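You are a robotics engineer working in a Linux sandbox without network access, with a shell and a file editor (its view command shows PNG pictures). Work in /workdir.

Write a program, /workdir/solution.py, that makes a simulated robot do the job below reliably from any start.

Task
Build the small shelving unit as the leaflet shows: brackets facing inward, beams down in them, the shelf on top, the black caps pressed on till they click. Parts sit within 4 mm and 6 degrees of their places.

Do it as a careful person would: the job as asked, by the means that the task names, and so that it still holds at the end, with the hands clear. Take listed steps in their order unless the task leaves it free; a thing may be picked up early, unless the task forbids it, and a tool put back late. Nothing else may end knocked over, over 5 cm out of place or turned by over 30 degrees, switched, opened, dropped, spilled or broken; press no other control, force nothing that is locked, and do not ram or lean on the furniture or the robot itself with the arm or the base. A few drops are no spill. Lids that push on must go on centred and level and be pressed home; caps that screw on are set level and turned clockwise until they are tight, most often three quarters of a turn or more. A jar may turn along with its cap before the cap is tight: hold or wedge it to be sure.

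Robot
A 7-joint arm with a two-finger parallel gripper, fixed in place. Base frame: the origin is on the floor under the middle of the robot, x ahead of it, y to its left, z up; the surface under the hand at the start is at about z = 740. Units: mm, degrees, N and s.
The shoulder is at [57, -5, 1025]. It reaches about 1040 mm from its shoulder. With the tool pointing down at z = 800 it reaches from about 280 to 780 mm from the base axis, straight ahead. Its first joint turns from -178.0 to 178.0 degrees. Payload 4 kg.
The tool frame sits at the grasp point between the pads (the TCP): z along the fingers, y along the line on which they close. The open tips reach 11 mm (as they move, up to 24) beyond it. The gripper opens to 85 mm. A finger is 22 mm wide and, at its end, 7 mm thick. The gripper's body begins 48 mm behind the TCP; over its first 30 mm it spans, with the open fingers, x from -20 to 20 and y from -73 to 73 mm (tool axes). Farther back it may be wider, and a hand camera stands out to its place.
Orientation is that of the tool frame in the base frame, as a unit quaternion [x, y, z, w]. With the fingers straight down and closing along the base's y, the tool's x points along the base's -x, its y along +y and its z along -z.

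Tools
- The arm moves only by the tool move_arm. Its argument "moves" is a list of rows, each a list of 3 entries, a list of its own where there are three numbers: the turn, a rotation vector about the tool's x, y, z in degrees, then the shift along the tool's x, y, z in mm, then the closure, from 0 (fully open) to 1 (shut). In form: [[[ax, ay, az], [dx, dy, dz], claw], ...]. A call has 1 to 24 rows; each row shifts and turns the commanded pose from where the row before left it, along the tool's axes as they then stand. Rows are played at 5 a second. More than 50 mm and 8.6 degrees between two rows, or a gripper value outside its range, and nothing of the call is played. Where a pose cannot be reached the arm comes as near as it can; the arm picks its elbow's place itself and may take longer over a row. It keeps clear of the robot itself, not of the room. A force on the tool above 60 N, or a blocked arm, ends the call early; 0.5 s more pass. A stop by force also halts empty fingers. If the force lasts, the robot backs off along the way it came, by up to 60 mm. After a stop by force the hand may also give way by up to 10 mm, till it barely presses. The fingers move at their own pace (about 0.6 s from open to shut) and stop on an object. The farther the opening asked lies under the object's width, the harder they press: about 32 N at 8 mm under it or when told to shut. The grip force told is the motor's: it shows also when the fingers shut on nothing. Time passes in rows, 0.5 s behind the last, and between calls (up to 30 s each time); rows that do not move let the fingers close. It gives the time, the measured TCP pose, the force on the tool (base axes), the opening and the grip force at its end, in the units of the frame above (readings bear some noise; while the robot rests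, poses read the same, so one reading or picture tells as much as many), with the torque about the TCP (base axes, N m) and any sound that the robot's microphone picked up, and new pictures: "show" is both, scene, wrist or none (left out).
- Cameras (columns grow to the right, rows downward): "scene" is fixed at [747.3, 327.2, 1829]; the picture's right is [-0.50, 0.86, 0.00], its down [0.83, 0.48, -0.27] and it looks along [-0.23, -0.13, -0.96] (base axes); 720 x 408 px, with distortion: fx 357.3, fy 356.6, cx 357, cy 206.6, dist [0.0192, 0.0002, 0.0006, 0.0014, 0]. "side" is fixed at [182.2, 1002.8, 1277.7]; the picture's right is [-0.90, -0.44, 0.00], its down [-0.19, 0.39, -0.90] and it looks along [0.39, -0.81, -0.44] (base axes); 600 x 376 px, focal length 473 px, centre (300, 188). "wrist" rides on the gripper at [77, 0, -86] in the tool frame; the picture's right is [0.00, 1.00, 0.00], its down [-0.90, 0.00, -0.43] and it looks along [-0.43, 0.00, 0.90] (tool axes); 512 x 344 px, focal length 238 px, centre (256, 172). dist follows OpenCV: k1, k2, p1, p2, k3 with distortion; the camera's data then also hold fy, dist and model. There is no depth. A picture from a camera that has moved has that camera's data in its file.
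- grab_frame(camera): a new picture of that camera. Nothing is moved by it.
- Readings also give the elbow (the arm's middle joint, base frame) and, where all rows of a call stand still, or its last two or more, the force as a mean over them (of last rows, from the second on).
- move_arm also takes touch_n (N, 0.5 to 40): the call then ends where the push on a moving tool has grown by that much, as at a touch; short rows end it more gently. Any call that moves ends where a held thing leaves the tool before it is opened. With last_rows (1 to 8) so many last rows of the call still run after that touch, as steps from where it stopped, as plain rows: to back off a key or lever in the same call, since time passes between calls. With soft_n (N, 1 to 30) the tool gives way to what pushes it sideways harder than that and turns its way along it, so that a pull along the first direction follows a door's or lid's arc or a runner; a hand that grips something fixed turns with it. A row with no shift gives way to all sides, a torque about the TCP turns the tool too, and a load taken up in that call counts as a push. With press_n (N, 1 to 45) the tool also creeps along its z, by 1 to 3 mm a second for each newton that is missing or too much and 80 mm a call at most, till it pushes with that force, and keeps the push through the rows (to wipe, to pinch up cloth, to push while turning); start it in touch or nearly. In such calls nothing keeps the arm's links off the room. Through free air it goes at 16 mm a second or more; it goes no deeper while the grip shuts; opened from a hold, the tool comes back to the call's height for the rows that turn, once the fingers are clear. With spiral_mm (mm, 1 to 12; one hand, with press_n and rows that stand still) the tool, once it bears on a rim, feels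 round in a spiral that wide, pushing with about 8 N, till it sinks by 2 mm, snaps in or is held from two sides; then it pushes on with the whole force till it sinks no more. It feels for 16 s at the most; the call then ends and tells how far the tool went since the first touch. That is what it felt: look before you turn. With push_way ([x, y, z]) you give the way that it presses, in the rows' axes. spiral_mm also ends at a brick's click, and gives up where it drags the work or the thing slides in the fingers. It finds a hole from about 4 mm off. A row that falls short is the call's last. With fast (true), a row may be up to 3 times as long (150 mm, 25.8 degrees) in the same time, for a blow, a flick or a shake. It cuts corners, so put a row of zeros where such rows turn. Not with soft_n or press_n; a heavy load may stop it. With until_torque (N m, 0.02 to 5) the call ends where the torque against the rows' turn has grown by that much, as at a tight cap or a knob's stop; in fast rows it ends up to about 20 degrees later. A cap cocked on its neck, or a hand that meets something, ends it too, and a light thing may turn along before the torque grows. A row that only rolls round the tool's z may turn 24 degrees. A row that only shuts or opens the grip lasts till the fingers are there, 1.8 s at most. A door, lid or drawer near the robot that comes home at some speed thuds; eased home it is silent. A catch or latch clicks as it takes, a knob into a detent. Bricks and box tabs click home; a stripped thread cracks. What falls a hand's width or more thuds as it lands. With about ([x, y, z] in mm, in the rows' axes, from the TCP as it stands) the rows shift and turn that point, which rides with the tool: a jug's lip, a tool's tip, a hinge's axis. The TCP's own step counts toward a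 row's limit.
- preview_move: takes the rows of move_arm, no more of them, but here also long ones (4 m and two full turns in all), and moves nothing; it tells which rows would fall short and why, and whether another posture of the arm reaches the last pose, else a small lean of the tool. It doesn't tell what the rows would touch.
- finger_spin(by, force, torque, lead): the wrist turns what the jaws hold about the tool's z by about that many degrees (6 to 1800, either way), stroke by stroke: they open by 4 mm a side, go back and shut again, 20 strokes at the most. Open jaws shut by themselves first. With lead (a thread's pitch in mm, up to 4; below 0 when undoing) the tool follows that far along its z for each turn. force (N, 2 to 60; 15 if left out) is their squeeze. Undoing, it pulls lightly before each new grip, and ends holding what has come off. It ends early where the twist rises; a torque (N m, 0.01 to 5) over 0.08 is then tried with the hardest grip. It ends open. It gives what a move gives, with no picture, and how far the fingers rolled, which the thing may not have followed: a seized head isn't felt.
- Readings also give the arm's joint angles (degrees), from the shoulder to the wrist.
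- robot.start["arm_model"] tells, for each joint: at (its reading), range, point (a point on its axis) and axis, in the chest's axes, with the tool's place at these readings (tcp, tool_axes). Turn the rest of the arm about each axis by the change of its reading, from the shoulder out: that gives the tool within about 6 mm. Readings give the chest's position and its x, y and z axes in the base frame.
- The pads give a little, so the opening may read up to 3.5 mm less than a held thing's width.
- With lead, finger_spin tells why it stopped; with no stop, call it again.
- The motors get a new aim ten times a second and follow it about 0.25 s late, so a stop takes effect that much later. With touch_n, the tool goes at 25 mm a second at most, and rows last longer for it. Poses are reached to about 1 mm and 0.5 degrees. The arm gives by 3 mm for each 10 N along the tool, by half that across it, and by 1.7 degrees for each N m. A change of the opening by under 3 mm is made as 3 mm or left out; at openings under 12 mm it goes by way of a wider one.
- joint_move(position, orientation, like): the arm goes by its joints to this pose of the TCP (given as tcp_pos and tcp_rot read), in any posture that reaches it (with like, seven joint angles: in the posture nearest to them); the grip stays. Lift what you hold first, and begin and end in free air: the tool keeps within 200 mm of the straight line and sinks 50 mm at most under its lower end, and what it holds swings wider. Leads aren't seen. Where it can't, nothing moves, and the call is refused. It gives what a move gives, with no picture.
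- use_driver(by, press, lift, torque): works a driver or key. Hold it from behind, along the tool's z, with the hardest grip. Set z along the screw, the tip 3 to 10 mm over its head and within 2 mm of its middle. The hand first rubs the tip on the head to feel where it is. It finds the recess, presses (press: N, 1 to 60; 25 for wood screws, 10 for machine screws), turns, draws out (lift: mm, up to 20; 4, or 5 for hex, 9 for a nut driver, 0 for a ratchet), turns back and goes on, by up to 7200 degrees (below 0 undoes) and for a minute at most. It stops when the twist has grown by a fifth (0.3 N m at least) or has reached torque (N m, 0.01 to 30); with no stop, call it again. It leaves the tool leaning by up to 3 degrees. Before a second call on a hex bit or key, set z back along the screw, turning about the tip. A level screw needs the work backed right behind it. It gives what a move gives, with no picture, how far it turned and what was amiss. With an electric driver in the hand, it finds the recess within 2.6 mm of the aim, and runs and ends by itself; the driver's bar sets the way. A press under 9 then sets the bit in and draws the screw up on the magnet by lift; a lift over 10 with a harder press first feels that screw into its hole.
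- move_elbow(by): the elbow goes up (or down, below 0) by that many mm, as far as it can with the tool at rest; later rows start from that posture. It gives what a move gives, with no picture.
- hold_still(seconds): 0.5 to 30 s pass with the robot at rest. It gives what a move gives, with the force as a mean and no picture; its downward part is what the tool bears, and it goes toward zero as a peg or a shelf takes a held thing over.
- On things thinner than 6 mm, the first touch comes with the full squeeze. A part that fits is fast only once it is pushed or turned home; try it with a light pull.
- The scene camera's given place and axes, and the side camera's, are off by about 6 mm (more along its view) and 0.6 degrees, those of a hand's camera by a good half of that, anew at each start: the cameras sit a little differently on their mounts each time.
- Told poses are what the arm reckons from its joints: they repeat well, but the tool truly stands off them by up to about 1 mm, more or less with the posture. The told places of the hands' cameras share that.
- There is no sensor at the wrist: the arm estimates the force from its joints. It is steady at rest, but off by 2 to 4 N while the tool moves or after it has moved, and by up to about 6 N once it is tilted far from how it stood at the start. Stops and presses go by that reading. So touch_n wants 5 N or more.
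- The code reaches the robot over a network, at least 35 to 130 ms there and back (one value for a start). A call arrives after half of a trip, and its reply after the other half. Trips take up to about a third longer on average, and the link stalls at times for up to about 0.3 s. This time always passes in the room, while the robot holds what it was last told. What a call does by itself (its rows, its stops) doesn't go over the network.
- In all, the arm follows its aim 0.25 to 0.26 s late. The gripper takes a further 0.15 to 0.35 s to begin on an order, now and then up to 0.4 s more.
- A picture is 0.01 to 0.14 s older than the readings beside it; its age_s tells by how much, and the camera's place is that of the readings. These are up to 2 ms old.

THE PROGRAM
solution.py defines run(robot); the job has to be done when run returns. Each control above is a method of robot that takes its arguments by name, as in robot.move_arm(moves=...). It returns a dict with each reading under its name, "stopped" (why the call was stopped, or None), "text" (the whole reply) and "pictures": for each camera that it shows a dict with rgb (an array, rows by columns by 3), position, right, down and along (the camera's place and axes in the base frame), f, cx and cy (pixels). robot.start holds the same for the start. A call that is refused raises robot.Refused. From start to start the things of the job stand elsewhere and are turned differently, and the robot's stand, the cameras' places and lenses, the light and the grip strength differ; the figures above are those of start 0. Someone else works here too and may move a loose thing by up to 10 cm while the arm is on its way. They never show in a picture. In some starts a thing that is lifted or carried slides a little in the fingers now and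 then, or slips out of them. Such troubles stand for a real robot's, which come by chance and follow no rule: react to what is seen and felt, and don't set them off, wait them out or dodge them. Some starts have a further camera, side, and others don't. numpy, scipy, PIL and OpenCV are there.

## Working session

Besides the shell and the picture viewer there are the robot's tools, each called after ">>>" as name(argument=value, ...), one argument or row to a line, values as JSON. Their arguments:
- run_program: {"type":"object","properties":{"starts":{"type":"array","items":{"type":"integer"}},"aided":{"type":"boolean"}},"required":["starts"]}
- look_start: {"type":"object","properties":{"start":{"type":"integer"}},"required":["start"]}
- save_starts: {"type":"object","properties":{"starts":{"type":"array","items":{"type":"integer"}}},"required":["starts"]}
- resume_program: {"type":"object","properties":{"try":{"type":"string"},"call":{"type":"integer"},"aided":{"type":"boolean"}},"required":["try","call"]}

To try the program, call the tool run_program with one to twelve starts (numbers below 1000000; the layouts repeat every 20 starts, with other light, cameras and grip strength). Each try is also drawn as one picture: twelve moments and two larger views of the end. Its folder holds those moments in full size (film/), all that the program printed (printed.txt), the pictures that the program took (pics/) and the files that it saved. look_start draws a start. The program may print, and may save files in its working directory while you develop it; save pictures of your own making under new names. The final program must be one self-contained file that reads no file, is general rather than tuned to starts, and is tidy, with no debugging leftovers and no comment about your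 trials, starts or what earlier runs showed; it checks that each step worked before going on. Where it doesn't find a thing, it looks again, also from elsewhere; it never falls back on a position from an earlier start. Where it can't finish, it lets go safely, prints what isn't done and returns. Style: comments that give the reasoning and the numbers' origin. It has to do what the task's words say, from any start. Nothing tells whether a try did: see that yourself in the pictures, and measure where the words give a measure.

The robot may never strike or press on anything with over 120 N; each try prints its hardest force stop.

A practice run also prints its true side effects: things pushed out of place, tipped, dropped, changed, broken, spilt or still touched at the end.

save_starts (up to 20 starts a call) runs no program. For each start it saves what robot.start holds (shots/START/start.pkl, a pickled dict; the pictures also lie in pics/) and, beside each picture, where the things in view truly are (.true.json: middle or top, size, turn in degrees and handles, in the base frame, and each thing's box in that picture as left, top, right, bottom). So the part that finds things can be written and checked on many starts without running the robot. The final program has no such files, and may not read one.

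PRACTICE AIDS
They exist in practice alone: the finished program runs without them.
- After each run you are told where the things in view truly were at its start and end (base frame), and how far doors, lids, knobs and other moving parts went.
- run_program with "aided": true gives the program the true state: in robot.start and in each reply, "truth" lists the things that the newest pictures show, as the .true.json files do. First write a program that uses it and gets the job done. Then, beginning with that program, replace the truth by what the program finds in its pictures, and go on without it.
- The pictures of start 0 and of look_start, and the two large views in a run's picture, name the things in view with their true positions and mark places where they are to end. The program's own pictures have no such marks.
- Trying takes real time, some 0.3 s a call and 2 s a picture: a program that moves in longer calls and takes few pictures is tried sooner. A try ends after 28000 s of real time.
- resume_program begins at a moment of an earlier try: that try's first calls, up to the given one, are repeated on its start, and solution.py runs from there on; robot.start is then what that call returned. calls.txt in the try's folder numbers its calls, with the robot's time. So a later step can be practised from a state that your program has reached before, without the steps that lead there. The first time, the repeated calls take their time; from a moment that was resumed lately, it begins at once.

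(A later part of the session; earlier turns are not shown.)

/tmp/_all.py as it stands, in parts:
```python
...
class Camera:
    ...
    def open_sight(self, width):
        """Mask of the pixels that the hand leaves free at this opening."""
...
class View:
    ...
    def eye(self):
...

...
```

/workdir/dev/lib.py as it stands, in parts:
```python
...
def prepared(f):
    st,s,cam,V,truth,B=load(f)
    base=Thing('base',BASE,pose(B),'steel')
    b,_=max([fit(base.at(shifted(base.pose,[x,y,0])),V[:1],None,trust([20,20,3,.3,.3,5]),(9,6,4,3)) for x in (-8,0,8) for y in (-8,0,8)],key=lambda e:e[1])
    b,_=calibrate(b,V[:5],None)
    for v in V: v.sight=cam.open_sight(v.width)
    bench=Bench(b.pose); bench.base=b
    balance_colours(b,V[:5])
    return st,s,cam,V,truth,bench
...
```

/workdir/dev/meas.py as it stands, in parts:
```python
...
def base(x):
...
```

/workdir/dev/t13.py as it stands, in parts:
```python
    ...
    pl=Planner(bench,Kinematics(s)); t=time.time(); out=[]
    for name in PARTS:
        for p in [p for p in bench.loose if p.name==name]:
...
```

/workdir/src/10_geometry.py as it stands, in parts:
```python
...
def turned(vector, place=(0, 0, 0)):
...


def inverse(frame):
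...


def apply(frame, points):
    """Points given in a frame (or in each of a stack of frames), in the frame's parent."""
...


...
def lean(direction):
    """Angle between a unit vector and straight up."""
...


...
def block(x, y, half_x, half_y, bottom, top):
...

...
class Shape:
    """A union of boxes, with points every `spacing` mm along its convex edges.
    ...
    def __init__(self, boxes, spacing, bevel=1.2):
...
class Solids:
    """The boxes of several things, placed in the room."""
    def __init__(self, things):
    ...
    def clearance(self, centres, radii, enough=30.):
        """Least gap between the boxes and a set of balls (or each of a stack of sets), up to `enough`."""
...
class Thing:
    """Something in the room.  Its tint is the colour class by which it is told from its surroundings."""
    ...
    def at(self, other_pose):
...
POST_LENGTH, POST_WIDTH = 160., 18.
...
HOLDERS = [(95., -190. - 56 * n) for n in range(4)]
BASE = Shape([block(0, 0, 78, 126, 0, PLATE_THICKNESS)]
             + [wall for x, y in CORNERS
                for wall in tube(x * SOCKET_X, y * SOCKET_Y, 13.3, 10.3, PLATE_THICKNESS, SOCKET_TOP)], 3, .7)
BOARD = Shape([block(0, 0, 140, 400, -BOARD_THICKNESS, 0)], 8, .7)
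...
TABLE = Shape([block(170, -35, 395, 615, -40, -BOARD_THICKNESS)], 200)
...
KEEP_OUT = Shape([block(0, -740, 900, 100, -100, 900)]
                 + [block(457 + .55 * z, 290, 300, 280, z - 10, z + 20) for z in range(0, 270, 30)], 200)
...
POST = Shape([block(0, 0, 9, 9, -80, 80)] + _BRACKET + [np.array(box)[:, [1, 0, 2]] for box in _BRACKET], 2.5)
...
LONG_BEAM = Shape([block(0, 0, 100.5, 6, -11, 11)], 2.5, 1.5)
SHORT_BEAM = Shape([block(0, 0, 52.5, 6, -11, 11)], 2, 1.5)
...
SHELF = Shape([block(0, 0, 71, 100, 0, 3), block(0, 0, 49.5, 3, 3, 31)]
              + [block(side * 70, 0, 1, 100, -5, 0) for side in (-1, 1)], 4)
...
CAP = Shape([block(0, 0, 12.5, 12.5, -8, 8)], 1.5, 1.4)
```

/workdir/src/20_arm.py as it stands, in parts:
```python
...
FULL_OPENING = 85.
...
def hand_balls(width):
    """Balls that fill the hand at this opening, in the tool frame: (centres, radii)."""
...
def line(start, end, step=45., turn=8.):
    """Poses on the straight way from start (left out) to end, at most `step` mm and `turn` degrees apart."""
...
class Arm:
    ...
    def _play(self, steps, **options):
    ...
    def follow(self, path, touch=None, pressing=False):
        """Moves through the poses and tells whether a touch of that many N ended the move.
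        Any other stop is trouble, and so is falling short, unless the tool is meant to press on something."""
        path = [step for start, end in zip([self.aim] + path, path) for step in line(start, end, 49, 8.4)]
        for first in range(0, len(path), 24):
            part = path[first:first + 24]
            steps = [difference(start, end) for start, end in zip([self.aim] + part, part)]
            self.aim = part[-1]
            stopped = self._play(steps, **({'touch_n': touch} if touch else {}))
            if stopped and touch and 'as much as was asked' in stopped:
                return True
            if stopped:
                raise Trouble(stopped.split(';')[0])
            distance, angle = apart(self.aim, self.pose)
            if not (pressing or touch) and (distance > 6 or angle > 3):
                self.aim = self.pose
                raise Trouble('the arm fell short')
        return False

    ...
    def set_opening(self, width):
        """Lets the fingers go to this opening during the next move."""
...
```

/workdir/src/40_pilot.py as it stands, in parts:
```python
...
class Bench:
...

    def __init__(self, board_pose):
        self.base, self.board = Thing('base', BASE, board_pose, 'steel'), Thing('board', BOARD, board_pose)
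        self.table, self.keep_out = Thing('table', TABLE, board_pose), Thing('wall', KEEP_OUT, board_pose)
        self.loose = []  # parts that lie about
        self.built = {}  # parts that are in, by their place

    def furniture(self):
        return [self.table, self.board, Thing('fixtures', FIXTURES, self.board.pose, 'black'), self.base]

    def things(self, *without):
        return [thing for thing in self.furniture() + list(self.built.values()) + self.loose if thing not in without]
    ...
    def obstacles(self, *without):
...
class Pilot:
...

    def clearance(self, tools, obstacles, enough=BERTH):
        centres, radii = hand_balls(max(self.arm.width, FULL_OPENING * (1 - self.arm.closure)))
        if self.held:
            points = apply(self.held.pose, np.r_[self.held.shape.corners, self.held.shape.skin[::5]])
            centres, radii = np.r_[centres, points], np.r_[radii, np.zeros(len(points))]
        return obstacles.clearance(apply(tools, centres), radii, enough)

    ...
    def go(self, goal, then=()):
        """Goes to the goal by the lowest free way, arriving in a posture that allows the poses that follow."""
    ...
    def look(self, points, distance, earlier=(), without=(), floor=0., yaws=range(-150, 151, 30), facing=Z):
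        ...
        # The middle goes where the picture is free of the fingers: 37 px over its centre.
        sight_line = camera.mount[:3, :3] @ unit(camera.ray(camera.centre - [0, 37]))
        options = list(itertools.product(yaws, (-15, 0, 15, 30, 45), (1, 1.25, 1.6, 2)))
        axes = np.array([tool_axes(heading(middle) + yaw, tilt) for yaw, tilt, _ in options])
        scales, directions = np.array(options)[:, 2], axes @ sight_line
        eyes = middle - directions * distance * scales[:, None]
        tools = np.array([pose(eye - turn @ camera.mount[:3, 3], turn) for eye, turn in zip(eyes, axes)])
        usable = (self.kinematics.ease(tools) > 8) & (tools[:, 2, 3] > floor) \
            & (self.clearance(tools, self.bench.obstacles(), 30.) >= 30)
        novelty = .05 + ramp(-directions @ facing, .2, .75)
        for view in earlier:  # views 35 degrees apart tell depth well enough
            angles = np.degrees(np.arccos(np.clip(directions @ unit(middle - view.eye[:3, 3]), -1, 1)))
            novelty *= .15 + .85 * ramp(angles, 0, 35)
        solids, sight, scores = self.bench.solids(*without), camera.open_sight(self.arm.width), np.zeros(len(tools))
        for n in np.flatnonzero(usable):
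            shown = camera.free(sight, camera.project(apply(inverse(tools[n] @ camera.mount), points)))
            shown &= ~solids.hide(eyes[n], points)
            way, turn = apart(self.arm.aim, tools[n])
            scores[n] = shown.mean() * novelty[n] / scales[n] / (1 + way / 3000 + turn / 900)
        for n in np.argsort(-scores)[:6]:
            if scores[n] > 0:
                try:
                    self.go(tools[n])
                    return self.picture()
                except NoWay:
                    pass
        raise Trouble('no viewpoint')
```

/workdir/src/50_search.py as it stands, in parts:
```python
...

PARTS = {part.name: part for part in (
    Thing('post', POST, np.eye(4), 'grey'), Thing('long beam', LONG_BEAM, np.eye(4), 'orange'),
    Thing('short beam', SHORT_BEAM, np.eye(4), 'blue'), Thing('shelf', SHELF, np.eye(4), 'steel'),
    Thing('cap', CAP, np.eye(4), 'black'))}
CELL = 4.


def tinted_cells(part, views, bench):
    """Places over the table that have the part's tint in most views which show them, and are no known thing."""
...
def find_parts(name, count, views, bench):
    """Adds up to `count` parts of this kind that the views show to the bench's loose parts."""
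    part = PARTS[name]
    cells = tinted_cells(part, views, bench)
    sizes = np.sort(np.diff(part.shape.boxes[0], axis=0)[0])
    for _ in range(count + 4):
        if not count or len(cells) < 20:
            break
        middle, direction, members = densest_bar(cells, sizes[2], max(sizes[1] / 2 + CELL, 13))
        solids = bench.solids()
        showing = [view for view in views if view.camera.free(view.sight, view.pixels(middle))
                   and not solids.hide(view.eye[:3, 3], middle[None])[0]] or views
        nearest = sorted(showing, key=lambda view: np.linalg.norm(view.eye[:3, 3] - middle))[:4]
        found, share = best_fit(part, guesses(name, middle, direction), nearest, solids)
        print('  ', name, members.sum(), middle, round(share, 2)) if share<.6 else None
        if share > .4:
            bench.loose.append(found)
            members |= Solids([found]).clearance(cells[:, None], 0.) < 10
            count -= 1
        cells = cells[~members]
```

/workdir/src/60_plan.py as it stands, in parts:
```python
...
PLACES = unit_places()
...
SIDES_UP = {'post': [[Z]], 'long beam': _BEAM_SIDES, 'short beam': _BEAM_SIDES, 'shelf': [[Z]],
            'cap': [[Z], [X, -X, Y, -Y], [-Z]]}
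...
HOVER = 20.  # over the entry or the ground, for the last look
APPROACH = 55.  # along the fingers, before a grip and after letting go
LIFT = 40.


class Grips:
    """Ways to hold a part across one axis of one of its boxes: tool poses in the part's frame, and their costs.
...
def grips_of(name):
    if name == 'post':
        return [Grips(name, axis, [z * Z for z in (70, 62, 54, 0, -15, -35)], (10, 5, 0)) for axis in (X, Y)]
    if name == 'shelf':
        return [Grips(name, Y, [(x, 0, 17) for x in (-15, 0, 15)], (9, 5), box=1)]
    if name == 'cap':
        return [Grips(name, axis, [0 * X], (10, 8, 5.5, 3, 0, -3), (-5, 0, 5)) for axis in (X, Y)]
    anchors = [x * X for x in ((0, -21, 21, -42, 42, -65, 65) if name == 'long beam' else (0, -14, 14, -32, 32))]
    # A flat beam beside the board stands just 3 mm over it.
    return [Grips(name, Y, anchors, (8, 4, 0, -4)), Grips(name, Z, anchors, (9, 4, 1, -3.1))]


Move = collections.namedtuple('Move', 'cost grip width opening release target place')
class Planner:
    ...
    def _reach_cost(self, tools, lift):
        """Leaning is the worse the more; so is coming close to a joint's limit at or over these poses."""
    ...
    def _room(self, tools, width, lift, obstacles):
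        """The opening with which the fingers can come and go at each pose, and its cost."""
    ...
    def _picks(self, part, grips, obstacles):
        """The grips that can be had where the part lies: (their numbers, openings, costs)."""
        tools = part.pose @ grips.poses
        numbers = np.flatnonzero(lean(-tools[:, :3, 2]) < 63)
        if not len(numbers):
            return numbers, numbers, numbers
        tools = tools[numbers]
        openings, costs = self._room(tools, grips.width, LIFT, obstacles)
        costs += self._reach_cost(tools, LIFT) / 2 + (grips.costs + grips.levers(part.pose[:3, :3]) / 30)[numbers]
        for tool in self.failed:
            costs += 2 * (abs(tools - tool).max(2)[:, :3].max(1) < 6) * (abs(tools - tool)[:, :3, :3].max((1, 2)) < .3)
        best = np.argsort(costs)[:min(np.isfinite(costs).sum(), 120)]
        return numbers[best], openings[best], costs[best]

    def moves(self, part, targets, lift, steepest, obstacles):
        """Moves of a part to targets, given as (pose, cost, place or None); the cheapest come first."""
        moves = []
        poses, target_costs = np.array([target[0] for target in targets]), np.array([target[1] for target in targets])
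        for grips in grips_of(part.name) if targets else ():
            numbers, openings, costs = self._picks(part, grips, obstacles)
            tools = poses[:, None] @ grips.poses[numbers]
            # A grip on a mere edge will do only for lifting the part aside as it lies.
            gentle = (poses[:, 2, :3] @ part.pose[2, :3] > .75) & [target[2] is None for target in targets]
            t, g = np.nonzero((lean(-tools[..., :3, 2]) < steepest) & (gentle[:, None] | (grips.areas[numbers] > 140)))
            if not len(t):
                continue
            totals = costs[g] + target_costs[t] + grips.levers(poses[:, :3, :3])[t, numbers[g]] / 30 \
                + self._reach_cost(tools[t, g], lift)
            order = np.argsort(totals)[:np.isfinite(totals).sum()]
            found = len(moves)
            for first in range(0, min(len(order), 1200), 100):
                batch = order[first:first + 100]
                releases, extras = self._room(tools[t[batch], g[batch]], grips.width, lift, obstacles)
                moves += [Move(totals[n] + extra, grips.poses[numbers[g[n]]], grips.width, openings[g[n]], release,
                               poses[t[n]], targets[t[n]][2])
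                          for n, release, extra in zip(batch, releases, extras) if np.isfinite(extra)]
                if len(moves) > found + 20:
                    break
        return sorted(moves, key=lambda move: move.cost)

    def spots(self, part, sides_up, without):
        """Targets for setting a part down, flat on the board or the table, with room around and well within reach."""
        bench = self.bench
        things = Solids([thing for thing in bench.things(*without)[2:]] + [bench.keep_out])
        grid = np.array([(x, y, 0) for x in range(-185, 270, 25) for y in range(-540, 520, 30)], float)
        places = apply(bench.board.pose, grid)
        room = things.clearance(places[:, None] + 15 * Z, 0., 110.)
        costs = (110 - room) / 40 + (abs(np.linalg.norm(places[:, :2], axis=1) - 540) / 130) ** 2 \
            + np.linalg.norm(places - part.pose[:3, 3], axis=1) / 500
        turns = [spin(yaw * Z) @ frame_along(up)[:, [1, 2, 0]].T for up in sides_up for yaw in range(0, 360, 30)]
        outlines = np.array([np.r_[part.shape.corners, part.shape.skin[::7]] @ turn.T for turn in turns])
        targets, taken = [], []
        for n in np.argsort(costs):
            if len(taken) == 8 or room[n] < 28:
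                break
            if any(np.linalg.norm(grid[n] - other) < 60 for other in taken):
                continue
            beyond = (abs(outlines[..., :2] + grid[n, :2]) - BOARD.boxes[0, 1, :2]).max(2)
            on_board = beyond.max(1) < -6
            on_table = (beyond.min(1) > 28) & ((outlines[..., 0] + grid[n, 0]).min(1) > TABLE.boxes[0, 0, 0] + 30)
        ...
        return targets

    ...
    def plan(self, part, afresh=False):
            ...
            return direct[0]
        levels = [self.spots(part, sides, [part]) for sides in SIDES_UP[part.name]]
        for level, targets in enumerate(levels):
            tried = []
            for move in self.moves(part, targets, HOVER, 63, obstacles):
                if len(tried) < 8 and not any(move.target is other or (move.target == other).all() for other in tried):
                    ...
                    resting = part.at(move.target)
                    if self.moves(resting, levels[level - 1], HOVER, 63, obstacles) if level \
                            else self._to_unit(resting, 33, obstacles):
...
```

View /tmp/a.png

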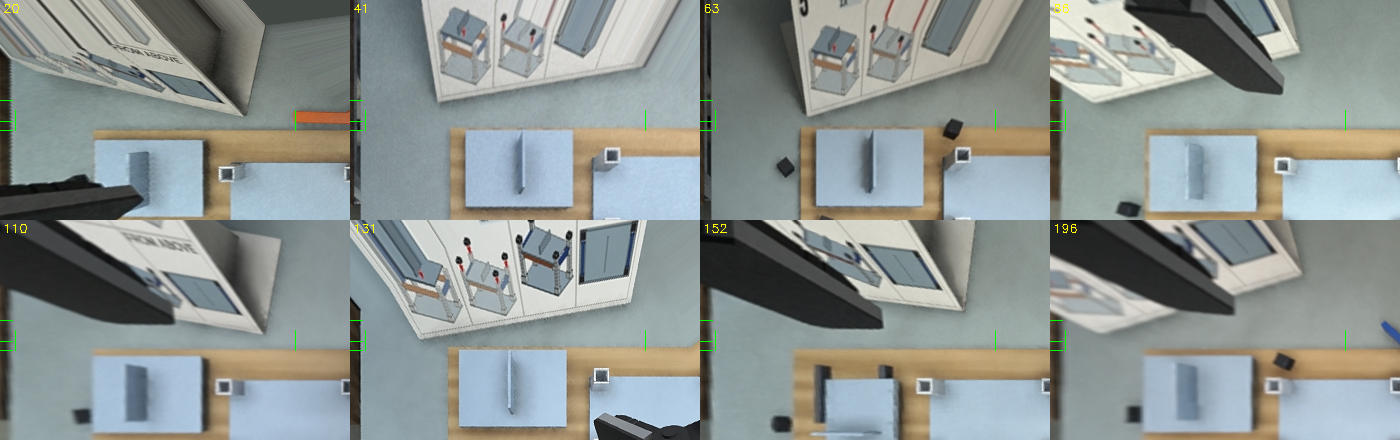

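```bash
cd /workdir; cat runs/006_start17/printed.txt | cut -c1-220 | tail -60; cat dev/exp1.py | tail -70
```

```text
{'name': 'post cap', 'centre': [629.0, 171.0, 917.0], 'size': [25.0, 25.0, 16.0], 'yaw': 0.0, 'tilt': 0, 'foot_top_z': [909.0, 925.0]}
30 {'stopped': None, 't': 213.4, 'tcp_pos': [628.6, 170.7, 931.2], 'tcp_rot': [1.0, 0.0, 0.009, -0.002], 'wrist_force': [-2.0, -0.1, 28.5], 'mean force': [-2.69, -0.35, 27.77], 'moment': [-0.33, 0.13, 0.21], 'gripper_wid
["joints allow a turn about the tool's z of: [180.0, -220.0]"]
{'name': 'post cap', 'centre': [630.0, 171.0, 917.0], 'size': [25.0, 25.0, 16.0], 'yaw': 0.0, 'tilt': 2, 'foot_top_z': [909.0, 925.0]}
36 {'stopped': None, 't': 216.1, 'tcp_pos': [629.9, 170.5, 909.6], 'tcp_rot': [1.0, -0.001, 0.012, -0.001], 'wrist_force': [-2.1, -2.7, 32.5], 'mean force': [-1.48, -1.11, 28.03], 'moment': [-0.02, 0.14, 0.28], 'gripper_
["joints allow a turn about the tool's z of: [190.0, -220.0]"]
{'name': 'post cap', 'centre': [629.0, 170.0, 917.0], 'size': [25.0, 25.0, 16.0], 'yaw': 0.0, 'tilt': 2, 'foot_top_z': [909.0, 925.0]}
42 {'stopped': None, 't': 218.7, 'tcp_pos': [631.2, 168.9, 908.4], 'tcp_rot': [1.0, -0.002, 0.015, 0.003], 'wrist_force': [-4.0, -3.9, 42.6], 'mean force': [-3.42, -3.46, 40.44], 'moment': [-0.29, 0.28, 0.24], 'gripper_w
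["joints allow a turn about the tool's z of: [190.0, -220.0]"]
{'name': 'post cap', 'centre': [630.0, 169.0, 917.0], 'size': [25.0, 25.0, 16.0], 'yaw': 0.0, 'tilt': 2, 'foot_top_z': [908.0, 925.0]}
go [631.2 168.9 908.4] err [0.8 0.7 1.3] [-0.11 -0.11 -0.  ] t 221.5 F [-1.2, -0.5, 0.5] w 44.8 0.0 q [15.9, 44.2, -1.9, 65.9, 2.4, 68.4, -18.3] 
go [631.2 168.9 968.4] err [ -3.9   0.1 -31.7] [0.46 1.95 0.  ] t 222.4 F [-0.6, 0.6, -1.2] w 44.8 0.0 q [15.2, 43.6, -2.4, 61.8, 1.5, 74.8, -17.6] 
{'name': 'post cap', 'centre': [625.0, 170.0, 918.0], 'size': [25.0, 25.0, 16.0], 'yaw': 0.0, 'tilt': 0, 'foot_top_z': [910.0, 926.0]}
go [631.2 168.9 968.4] err [ -4.2  -0.1 -31.3] [0.46 1.95 0.  ] t 224.1 F [-1.2, 0.8, 1.6] w 24.8 21.8 q [15.2, 43.6, -2.4, 61.8, 1.5, 74.8, -17.6] 
go [625.  -50.5 990. ] err [  5.5  89.8 -16.2] [13.36  0.76 -1.99] t 225.9 F [5.9, 7.9, -0.9] w 26.0 21.8 q [-4.9, 38.4, -3.4, 66.2, -11.3, 75.0, 2.8] stopped in row 5: the arm was blocked; the commanded pose is now the 
t: 225.9
tcp_pos: [630.5, 39.3, 973.8]
tcp_rot: [0.993, -0.021, 0.008, -0.113]
wrist_force: [5.9, 7.9, -0.9]
moment: [-0.01, 0.01, -0.23]
gripper_width: 26.0
grip_force: 21.8
joint angles: [-4.9, 38.4, -3.4, 66.2, -11.3, 75.0, 2.8]
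elbow: [320.2, -28.1, 1354.8]
joints allow a turn about the tool's z of: [200.0, -210.0]
chest position: [0.3, 0.4, 1024.8]
chest axes: [[1.0, -0.0007, -0.0003], [0.0007, 1.0, -0.0004], [0.0003, 0.0004, 1.0]]
heard: thud
stops so far: 1
stopped in row 5: the arm was blocked; the commanded pose is now the measured one
go [625.  -50.5 930. ] err [ 5.4 94.  40.7] [ 0.81 -0.09 -0.35] t 227.1 F [2.6, 7.4, -4.7] w 26.0 21.1 q [-5.0, 38.4, -3.6, 67.1, -12.0, 74.1, 2.8] stopped in row 3: the force on the tool changed by as much as was asked;
t: 227.1
tcp_pos: [630.4, 43.5, 970.7]
tcp_rot: [0.992, -0.024, 0.009, -0.12]
wrist_force: [2.6, 7.4, -4.7]
moment: [-0.18, -0.03, -0.28]
gripper_width: 26.0
grip_force: 21.1
joint angles: [-5.0, 38.4, -3.6, 67.1, -12.0, 74.1, 2.8]
elbow: [320.2, -28.1, 1354.8]
joints allow a turn about the tool's z of: [200.0, -210.0]
chest position: [0.2, 0.4, 1024.8]
chest axes: [[1.0, 0.0, -0.0002], [0.0, 1.0, -0.0002], [0.0002, 0.0002, 1.0]]
stops so far: 1
stopped in row 3: the force on the tool changed by as much as was asked; the commanded pose now lies on the row's line, as far along as the tool got
t: 229.7
tcp_pos: [635.5, 68.7, 934.1]
tcp_rot: [0.991, -0.018, 0.018, -0.133]
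wrist_force: [4.8, 17.5, 22.8]
mean force: [4.96, 15.39, 8.89]
moment: [0.51, 0.08, -0.37]
gripper_width: 26.7
grip_force: 21.6
joint angles: [-4.0, 40.2, -4.8, 71.3, -13.3, 66.8, 3.4]
elbow: [329.9, -23.9, 1346.1]
joints allow a turn about the tool's z of: [200.0, -210.0]
chest position: [-0.3, 0.6, 1024.8]
chest axes: [[1.0, 0.0, 0.0003], [0.0, 1.0, -0.0005], [-0.0003, 0.0005, 1.0]]
stops so far: 1
go [635.5  68.7 994.1] err [ -4.5 -14.1 -23.6] [-1.81  1.48 -0.41] t 230.7 F [1.1, 1.7, -9.8] w 25.2 22.5 q [-3.7, 38.7, -3.5, 66.5, -11.6, 74.4, 1.4] 
import pickle
def run(robot):
    board,match=find_board([robot.start['pictures']['scene']])
    bench=Bench(board); p=Pilot(robot,bench); log=[]
    p.arm.set_opening(85)
    p.go(pose([500,110,860],tool_axes(0,10)))
    for n in range(16):
        p.arm.move(shifted(p.arm.aim,[.5,.3,0] if n<10 else [-20,12,5]))
        if n%2: p.arm.rest()
        r=robot.grab_frame(camera='wrist'); log.append(dict(picture=r['pictures']['wrist'],aim=p.arm.aim,last={k:v for k,v in p.arm.reading.items() if k not in('pictures','truth')}))
    pickle.dump(dict(start=robot.start,log=log),open('data.pkl','wb'))
```

```bash
cd /workdir; cat runs/006_start17/calls.txt | cut -c1-250 | tail -32 | head -22; grep -n -i "snap" -B3 -A2 runs/005_start17/printed.txt | cut -c1-260 | head -50; cat runs/010_start20/calls.txt | tail -3 | cut -c1-300
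```

```text
129 190.9 s move_arm
130 190.9 s grab_frame
131 192.5 s move_arm
132 193.5 s move_arm
133 193.6 s grab_frame
134 195.9 s move_arm
135 197.5 s move_arm
136 197.6 s grab_frame
137 199.4 s move_arm
138 200.9 s move_arm
139 202.9 s move_arm
140 203.8 s move_arm
141 203.9 s grab_frame
142 205.5 s move_arm
143 208.1 s move_arm
144 208.2 s grab_frame
145 210.8 s move_arm
146 210.8 s grab_frame
147 213.4 s move_arm
148 213.5 s grab_frame
149 216.1 s move_arm
150 216.1 s grab_frame
39 30.0 s move_arm
40 31.0 s move_arm
41 31.0 s grab_frame
```

```bash
cd /workdir; python3 - <<'EOF'
import re
def sub(f,a,b,n=1):
    s=open(f).read(); assert a in s,(f,a); open(f,'w').write(s.replace(a,b,n))
f='src/50_search.py'
sub(f,"        print('  ', name, members.sum(), middle, round(share, 2)) if share<.6 else None\n","")
sub(f,'''PARTS = {part.name: part for part in (
    Thing('post', POST, np.eye(4), 'grey'), Thing('long beam', LONG_BEAM, np.eye(4), 'orange'),
    Thing('short beam', SHORT_BEAM, np.eye(4), 'blue'), Thing('shelf', SHELF, np.eye(4), 'steel'),
    Thing('cap', CAP, np.eye(4), 'black'))}
''','')
f='src/10_geometry.py'
s=open(f).read().rstrip('\n')+'''
PARTS = {part.name: part for part in (
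    Thing('post', POST, np.eye(4), 'grey'), Thing('long beam', LONG_BEAM, np.eye(4), 'orange'),
    Thing('short beam', SHORT_BEAM, np.eye(4), 'blue'), Thing('shelf', SHELF, np.eye(4), 'steel'),
    Thing('cap', CAP, np.eye(4), 'black'))}


'''
open(f,'w').write(s)

f='src/20_arm.py'
sub(f,'''            self.aim = part[-1]
            stopped = self._play(steps, **({'touch_n': touch} if touch else {}))
            if stopped and touch and 'as much as was asked' in stopped:
                return True
''','''            part, self.aim = [self.aim] + part, part[-1]
            stopped = self._play(steps, **({'touch_n': touch} if touch else {}))
            if stopped and touch and 'as much as was asked' in stopped:
                # A touch leaves the commanded pose on the path, as far along as the tool got.
                passed = [at for start, end in zip(part, part[1:]) for at in line(start, end, .25, .25)]
                self.aim = min(passed, key=lambda at, now=self.pose: abs(at - now)[:3].sum(0) @ [20, 20, 20, 1])
                return True
''')

f='src/40_pilot.py'
sub(f,'''    def __init__(self, board_pose):
        self.base, self.board = Thing('base', BASE, board_pose, 'steel'), Thing('board', BOARD, board_pose)
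        self.table, self.keep_out = Thing('table', TABLE, board_pose), Thing('wall', KEEP_OUT, board_pose)
        self.loose = []  # parts that lie about
        self.built = {}  # parts that are in, by their place
''','''    def __init__(self, board_pose):
        self.lay_out(board_pose)

    def lay_out(self, board_pose):
        """Starts over with the kit as it is delivered: nothing built, and posts to be expected in their holders."""
        self.base, self.board = Thing('base', BASE, board_pose, 'steel'), Thing('board', BOARD, board_pose)
        self.table, self.keep_out = Thing('table', TABLE, board_pose), Thing('wall', KEEP_OUT, board_pose)
        self.loose = [PARTS['post'].at(board_pose @ turned(-90 * Z, (x, y, POST_LENGTH / 2))) for x, y in HOLDERS]
        self.built = {}  # by their place
''')
sub(f,'''    def clearance(self, tools, obstacles, enough=BERTH):
        centres, radii = hand_balls(max(self.arm.width, FULL_OPENING * (1 - self.arm.closure)))
''','''    def clearance(self, tools, obstacles, enough=BERTH, opening=0.):
        centres, radii = hand_balls(max(self.arm.width, FULL_OPENING * (1 - self.arm.closure), opening))
''')
sub(f,"self.clearance(tools, self.bench.obstacles(), 30.) >= 30)","self.clearance(tools, self.bench.obstacles(), 30., FULL_OPENING) >= 30)")
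sub(f,"camera.open_sight(self.arm.width), np.zeros","camera.open_sight(FULL_OPENING), np.zeros")
sub(f,'''                    self.go(tools[n])
                    return''','''                    self.go(tools[n])
                    self.arm.set_opening(FULL_OPENING)
                    return''')

f='src/60_plan.py'
sub(f,'''    # A flat beam beside the board stands just 3 mm over it.
    return [Grips(name, Y, anchors, (8, 4, 0, -4)), Grips(name, Z, anchors, (9, 4, 1, -3.1))]
''','''    # On a flat beam, the fingertips' lower corner is to stay 1.2 mm over the ground at any lean.
    # If it lies against the board, only the 3 mm that stand over that can be had.
    depths = [(4.8 - 11 * math.sin(angle)) / math.cos(angle) for angle in np.radians([0, 15, 30, 45, 60])]
    return [Grips(name, Y, anchors, (8, 4, 0, -4)), Grips(name, Z, anchors, depths + [-3.1])]
''')
sub(f,"(grips.areas[numbers] > 140)","(grips.areas[numbers] > 100)")
sub(f,'''        things = Solids([thing for thing in bench.things(*without)[2:]] + [bench.keep_out])
''','''        things = Solids(bench.things(part)[2:] + [bench.keep_out, Thing('unit', ELBOW_ROOM, bench.base.pose)])
''')
sub(f,"def spots(self, part, sides_up, without):","def spots(self, part, sides_up):")
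sub(f,"self.spots(part, sides, [part])","self.spots(part, sides)")
sub(f,"LIFT = 40.\n","LIFT = 40.\nELBOW_ROOM = Shape([block(0, 0, 105, 153, 0, 180)], 200)  # the finished unit, and 30 mm more for the hand\n")
sub(f,"self.moves(part, targets, HOVER, 63, obstacles):","self.moves(part, targets, HOVER, 78, obstacles):")
sub(f,"levels[level - 1], HOVER, 63, obstacles)","levels[level - 1], HOVER, 78, obstacles)")
s=open(f).read().rstrip('\n')+'''

    def shut_in(self, part):
        """Whether the steps before a part's own would make it much harder to take from where it lies."""
        def cheapest(obstacles):
            return min(self._picks(part, grips, obstacles)[2].min(initial=99) for grips in grips_of(part.name))

        things = self.bench.things(part) + [self.bench.keep_out]
        unit_then = [PARTS[place[0]].at(self.bench.base.pose @ PLACES[place])
                     for place in itertools.takewhile(lambda place: place[0] != part.name, PLACES)]
        return cheapest(Solids(things + unit_then)) > cheapest(Solids(things)) + 1.5

    def still_free(self, target, held, width):
        """Whether the closed fingers have room when the part is brought to its target as it is now held."""
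        return self.bench.obstacles().clearance(*self._closed_hand(target @ inverse(held.pose), width)) > -1

    @staticmethod
    def _closed_hand(tool, width):
        centres, radii = hand_balls(width)
        return apply(tool, centres), radii

    def parking(self, held, width, origin):
        """A move that sets down the part as it is held: on a free spot, or else where it came from."""
        targets = [target for sides in SIDES_UP[held.name] for target in self.spots(held.at(origin), sides)]
        poses = np.array([origin] + [target[0] for target in targets])
        tools = poses @ inverse(held.pose)
        releases, costs = self._room(tools, width, HOVER, self.bench.obstacles())
        costs += self._reach_cost(tools, HOVER) + ([10] + [target[1] for target in targets])
        n = np.argmin(costs)
        return Move(costs[n], inverse(held.pose), width, width, max(releases[n], width + 8), poses[n], None)


'''
open(f,'w').write(s)
sub(f,'''        if not len(numbers):
            return numbers, numbers, numbers
''','''        if not len(numbers):
            return numbers, np.zeros(0), np.zeros(0)
''')
EOF
sed -i 's/bench=Bench(b.pose); bench.base=b/bench=Bench(b.pose); bench.base=b; bench.loose=[]/' dev/lib.py
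cd dev; sed -i 's/    for name in PARTS:$/    print("  shut in:",[(p.name,apply(inverse(bench.board.pose),p.pose[:3,3]).round()[:2].tolist()) for p in bench.loose if pl.shut_in(p)])\n    for name in PARTS:/' t13.py; (python3 t13.py 0 5 > /tmp/o1 & python3 t13.py 5 10 > /tmp/o2; wait); cat /tmp/o1 /tmp/o2 | sed 's/post: \[0>0 [^]]*\] //g'
```

```text
post [559, 559] long beam [1008, 1392] short beam [888, 1272] shelf [36] cap [864, 864] 0.731602668762207
  shut in: []
110 17 long : [0>0 c2.8 o14] long : [44>44 c8.2 o22] [29>59 c5.4 o22] [0>0 c2.7 o22] short: [9>0 c1.4 o22] short: [0>0 c1.3 o22] shelf: [0>0 c1.0 o22] cap: [1>29 c3.9 o22] [0>0 c1.4 o22] cap: [59>30 c5.7 o22] [29>59 c7.5 o22] [0>0 c1.7 o22] cap: [0>0 c2.0 o22] cap: [0>0 c2.3 o22]
  shut in: [('long beam', [25.0, -275.0])]
131 22 long : [0>0 c4.1 o8] long : [0>0 c2.7 o22] short: [0>0 c1.0 o22] short: [0>0 c1.5 o22] shelf: [14>14 c1.4 o22] cap: [0>0 c1.7 o22] cap: [59>29 c5.7 o22] [15>74 c8.6 o22] [0>0 c2.0 o22] cap: [15>14 c2.0 o22] cap: [59>29 c6.2 o22] [15>74 c8.3 o22] [0>0 c2.3 o22]
  shut in: [('long beam', [25.0, -276.0])]
152 13 post: [15>15 c1.9 o22] post: [15>15 c2.2 o22] long : [0>0 c2.4 o22] long : [0>0 c2.7 o22] short: [10>0 c1.1 o22] short: [0>0 c1.3 o22] shelf: [4>0 c1.1 o22] cap: [15>14 c3.9 o8] cap: [0>0 c1.7 o22] cap: [14>14 c2.6 o22] cap: [0>0 c2.3 o22]
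  shut in: [('long beam', [27.0, -275.0])]
196 16 post: [14>15 c2.2 o22] long : [0>0 c2.4 o22] long : [0>0 c2.7 o22] short: [8>0 c1.0 o22] short: [0>0 c1.5 o22] shelf: [0>0 c1.0 o22] cap: [18>14 c2.7 o22] [0>0 c1.4 o22] cap: [21>14 c3.8 o22] [0>0 c1.7 o22] cap: [14>14 c3.0 o14] cap: [0>0 c2.3 o22]
post [559, 559] long beam [1008, 1392] short beam [888, 1272] shelf [36] cap [864, 864] 0.7402427196502686
  shut in: []
20 15 long : [45>44 c9.2 o8] [29>59 c5.7 o22] [0>0 c2.4 o22] long : [0>0 c2.7 o22] short: [0>0 c1.0 o22] short: [0>0 c1.3 o22] shelf: [0>0 c1.0 o22] cap: [2>29 c3.8 o22] [0>0 c1.4 o22] cap: [0>0 c1.7 o22] cap: [15>14 c2.6 o22] cap: [0>0 c2.3 o22]
  shut in: [('long beam', [26.0, -276.0])]
218 13 post: [14>14 c2.2 o22] long : [0>0 c2.4 o22] long : [0>0 c2.7 o22] short: [8>0 c1.0 o22] short: [0>0 c1.3 o22] shelf: [14>14 c1.4 o22] cap: [37>0 c3.4 o22] [0>0 c1.4 o22] cap: [15>14 c2.3 o22] cap: [0>0 c2.0 o22] cap: [0>0 c2.3 o22]
  shut in: [('long beam', [26.0, -275.0]), ('cap', [-128.0, 43.0])]
41 15 long : [0>0 c2.4 o22] long : [0>0 c2.7 o22] short: [0>0 c1.4 o22] short: [14>14 c2.3 o22] shelf: [0>0 c1.0 o22] cap: [0>0 c1.8 o22] cap: [0>0 c1.7 o22] cap: [0>0 c2.0 o22] cap: [44>44 c6.8 o22] [0>0 c2.3 o22]
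  shut in: [('long beam', [25.0, -275.0]), ('cap', [129.0, 109.0])]
63 18 long : [0>0 c2.4 o22] long : [0>0 c2.7 o22] short: [0>0 c8.2 o22] [59>29 c6.2 o22] [14>74 c6.7 o22] [0>0 c1.0 o22] short: [0>0 c1.5 o22] shelf: [0>0 c1.0 o22] cap: [0>0 c1.8 o14] cap: [0>0 c1.7 o22] cap: FAIL cap: [0>0 c2.0 o22]
  shut in: [('long beam', [23.0, -275.0]), ('cap', [-130.0, -57.0])]
86 13 long : [0>0 c2.4 o22] long : [0>0 c2.7 o22] short: [12>15 c1.6 o22] short: [0>0 c1.3 o22] shelf: [0>0 c1.0 o22] cap: [0>0 c1.4 o22] cap: [30>44 c5.7 o22] [0>0 c1.7 o22] cap: [0>0 c2.0 o22] cap: [60>59 c9.7 o8] [0>0 c2.3 o22]
```

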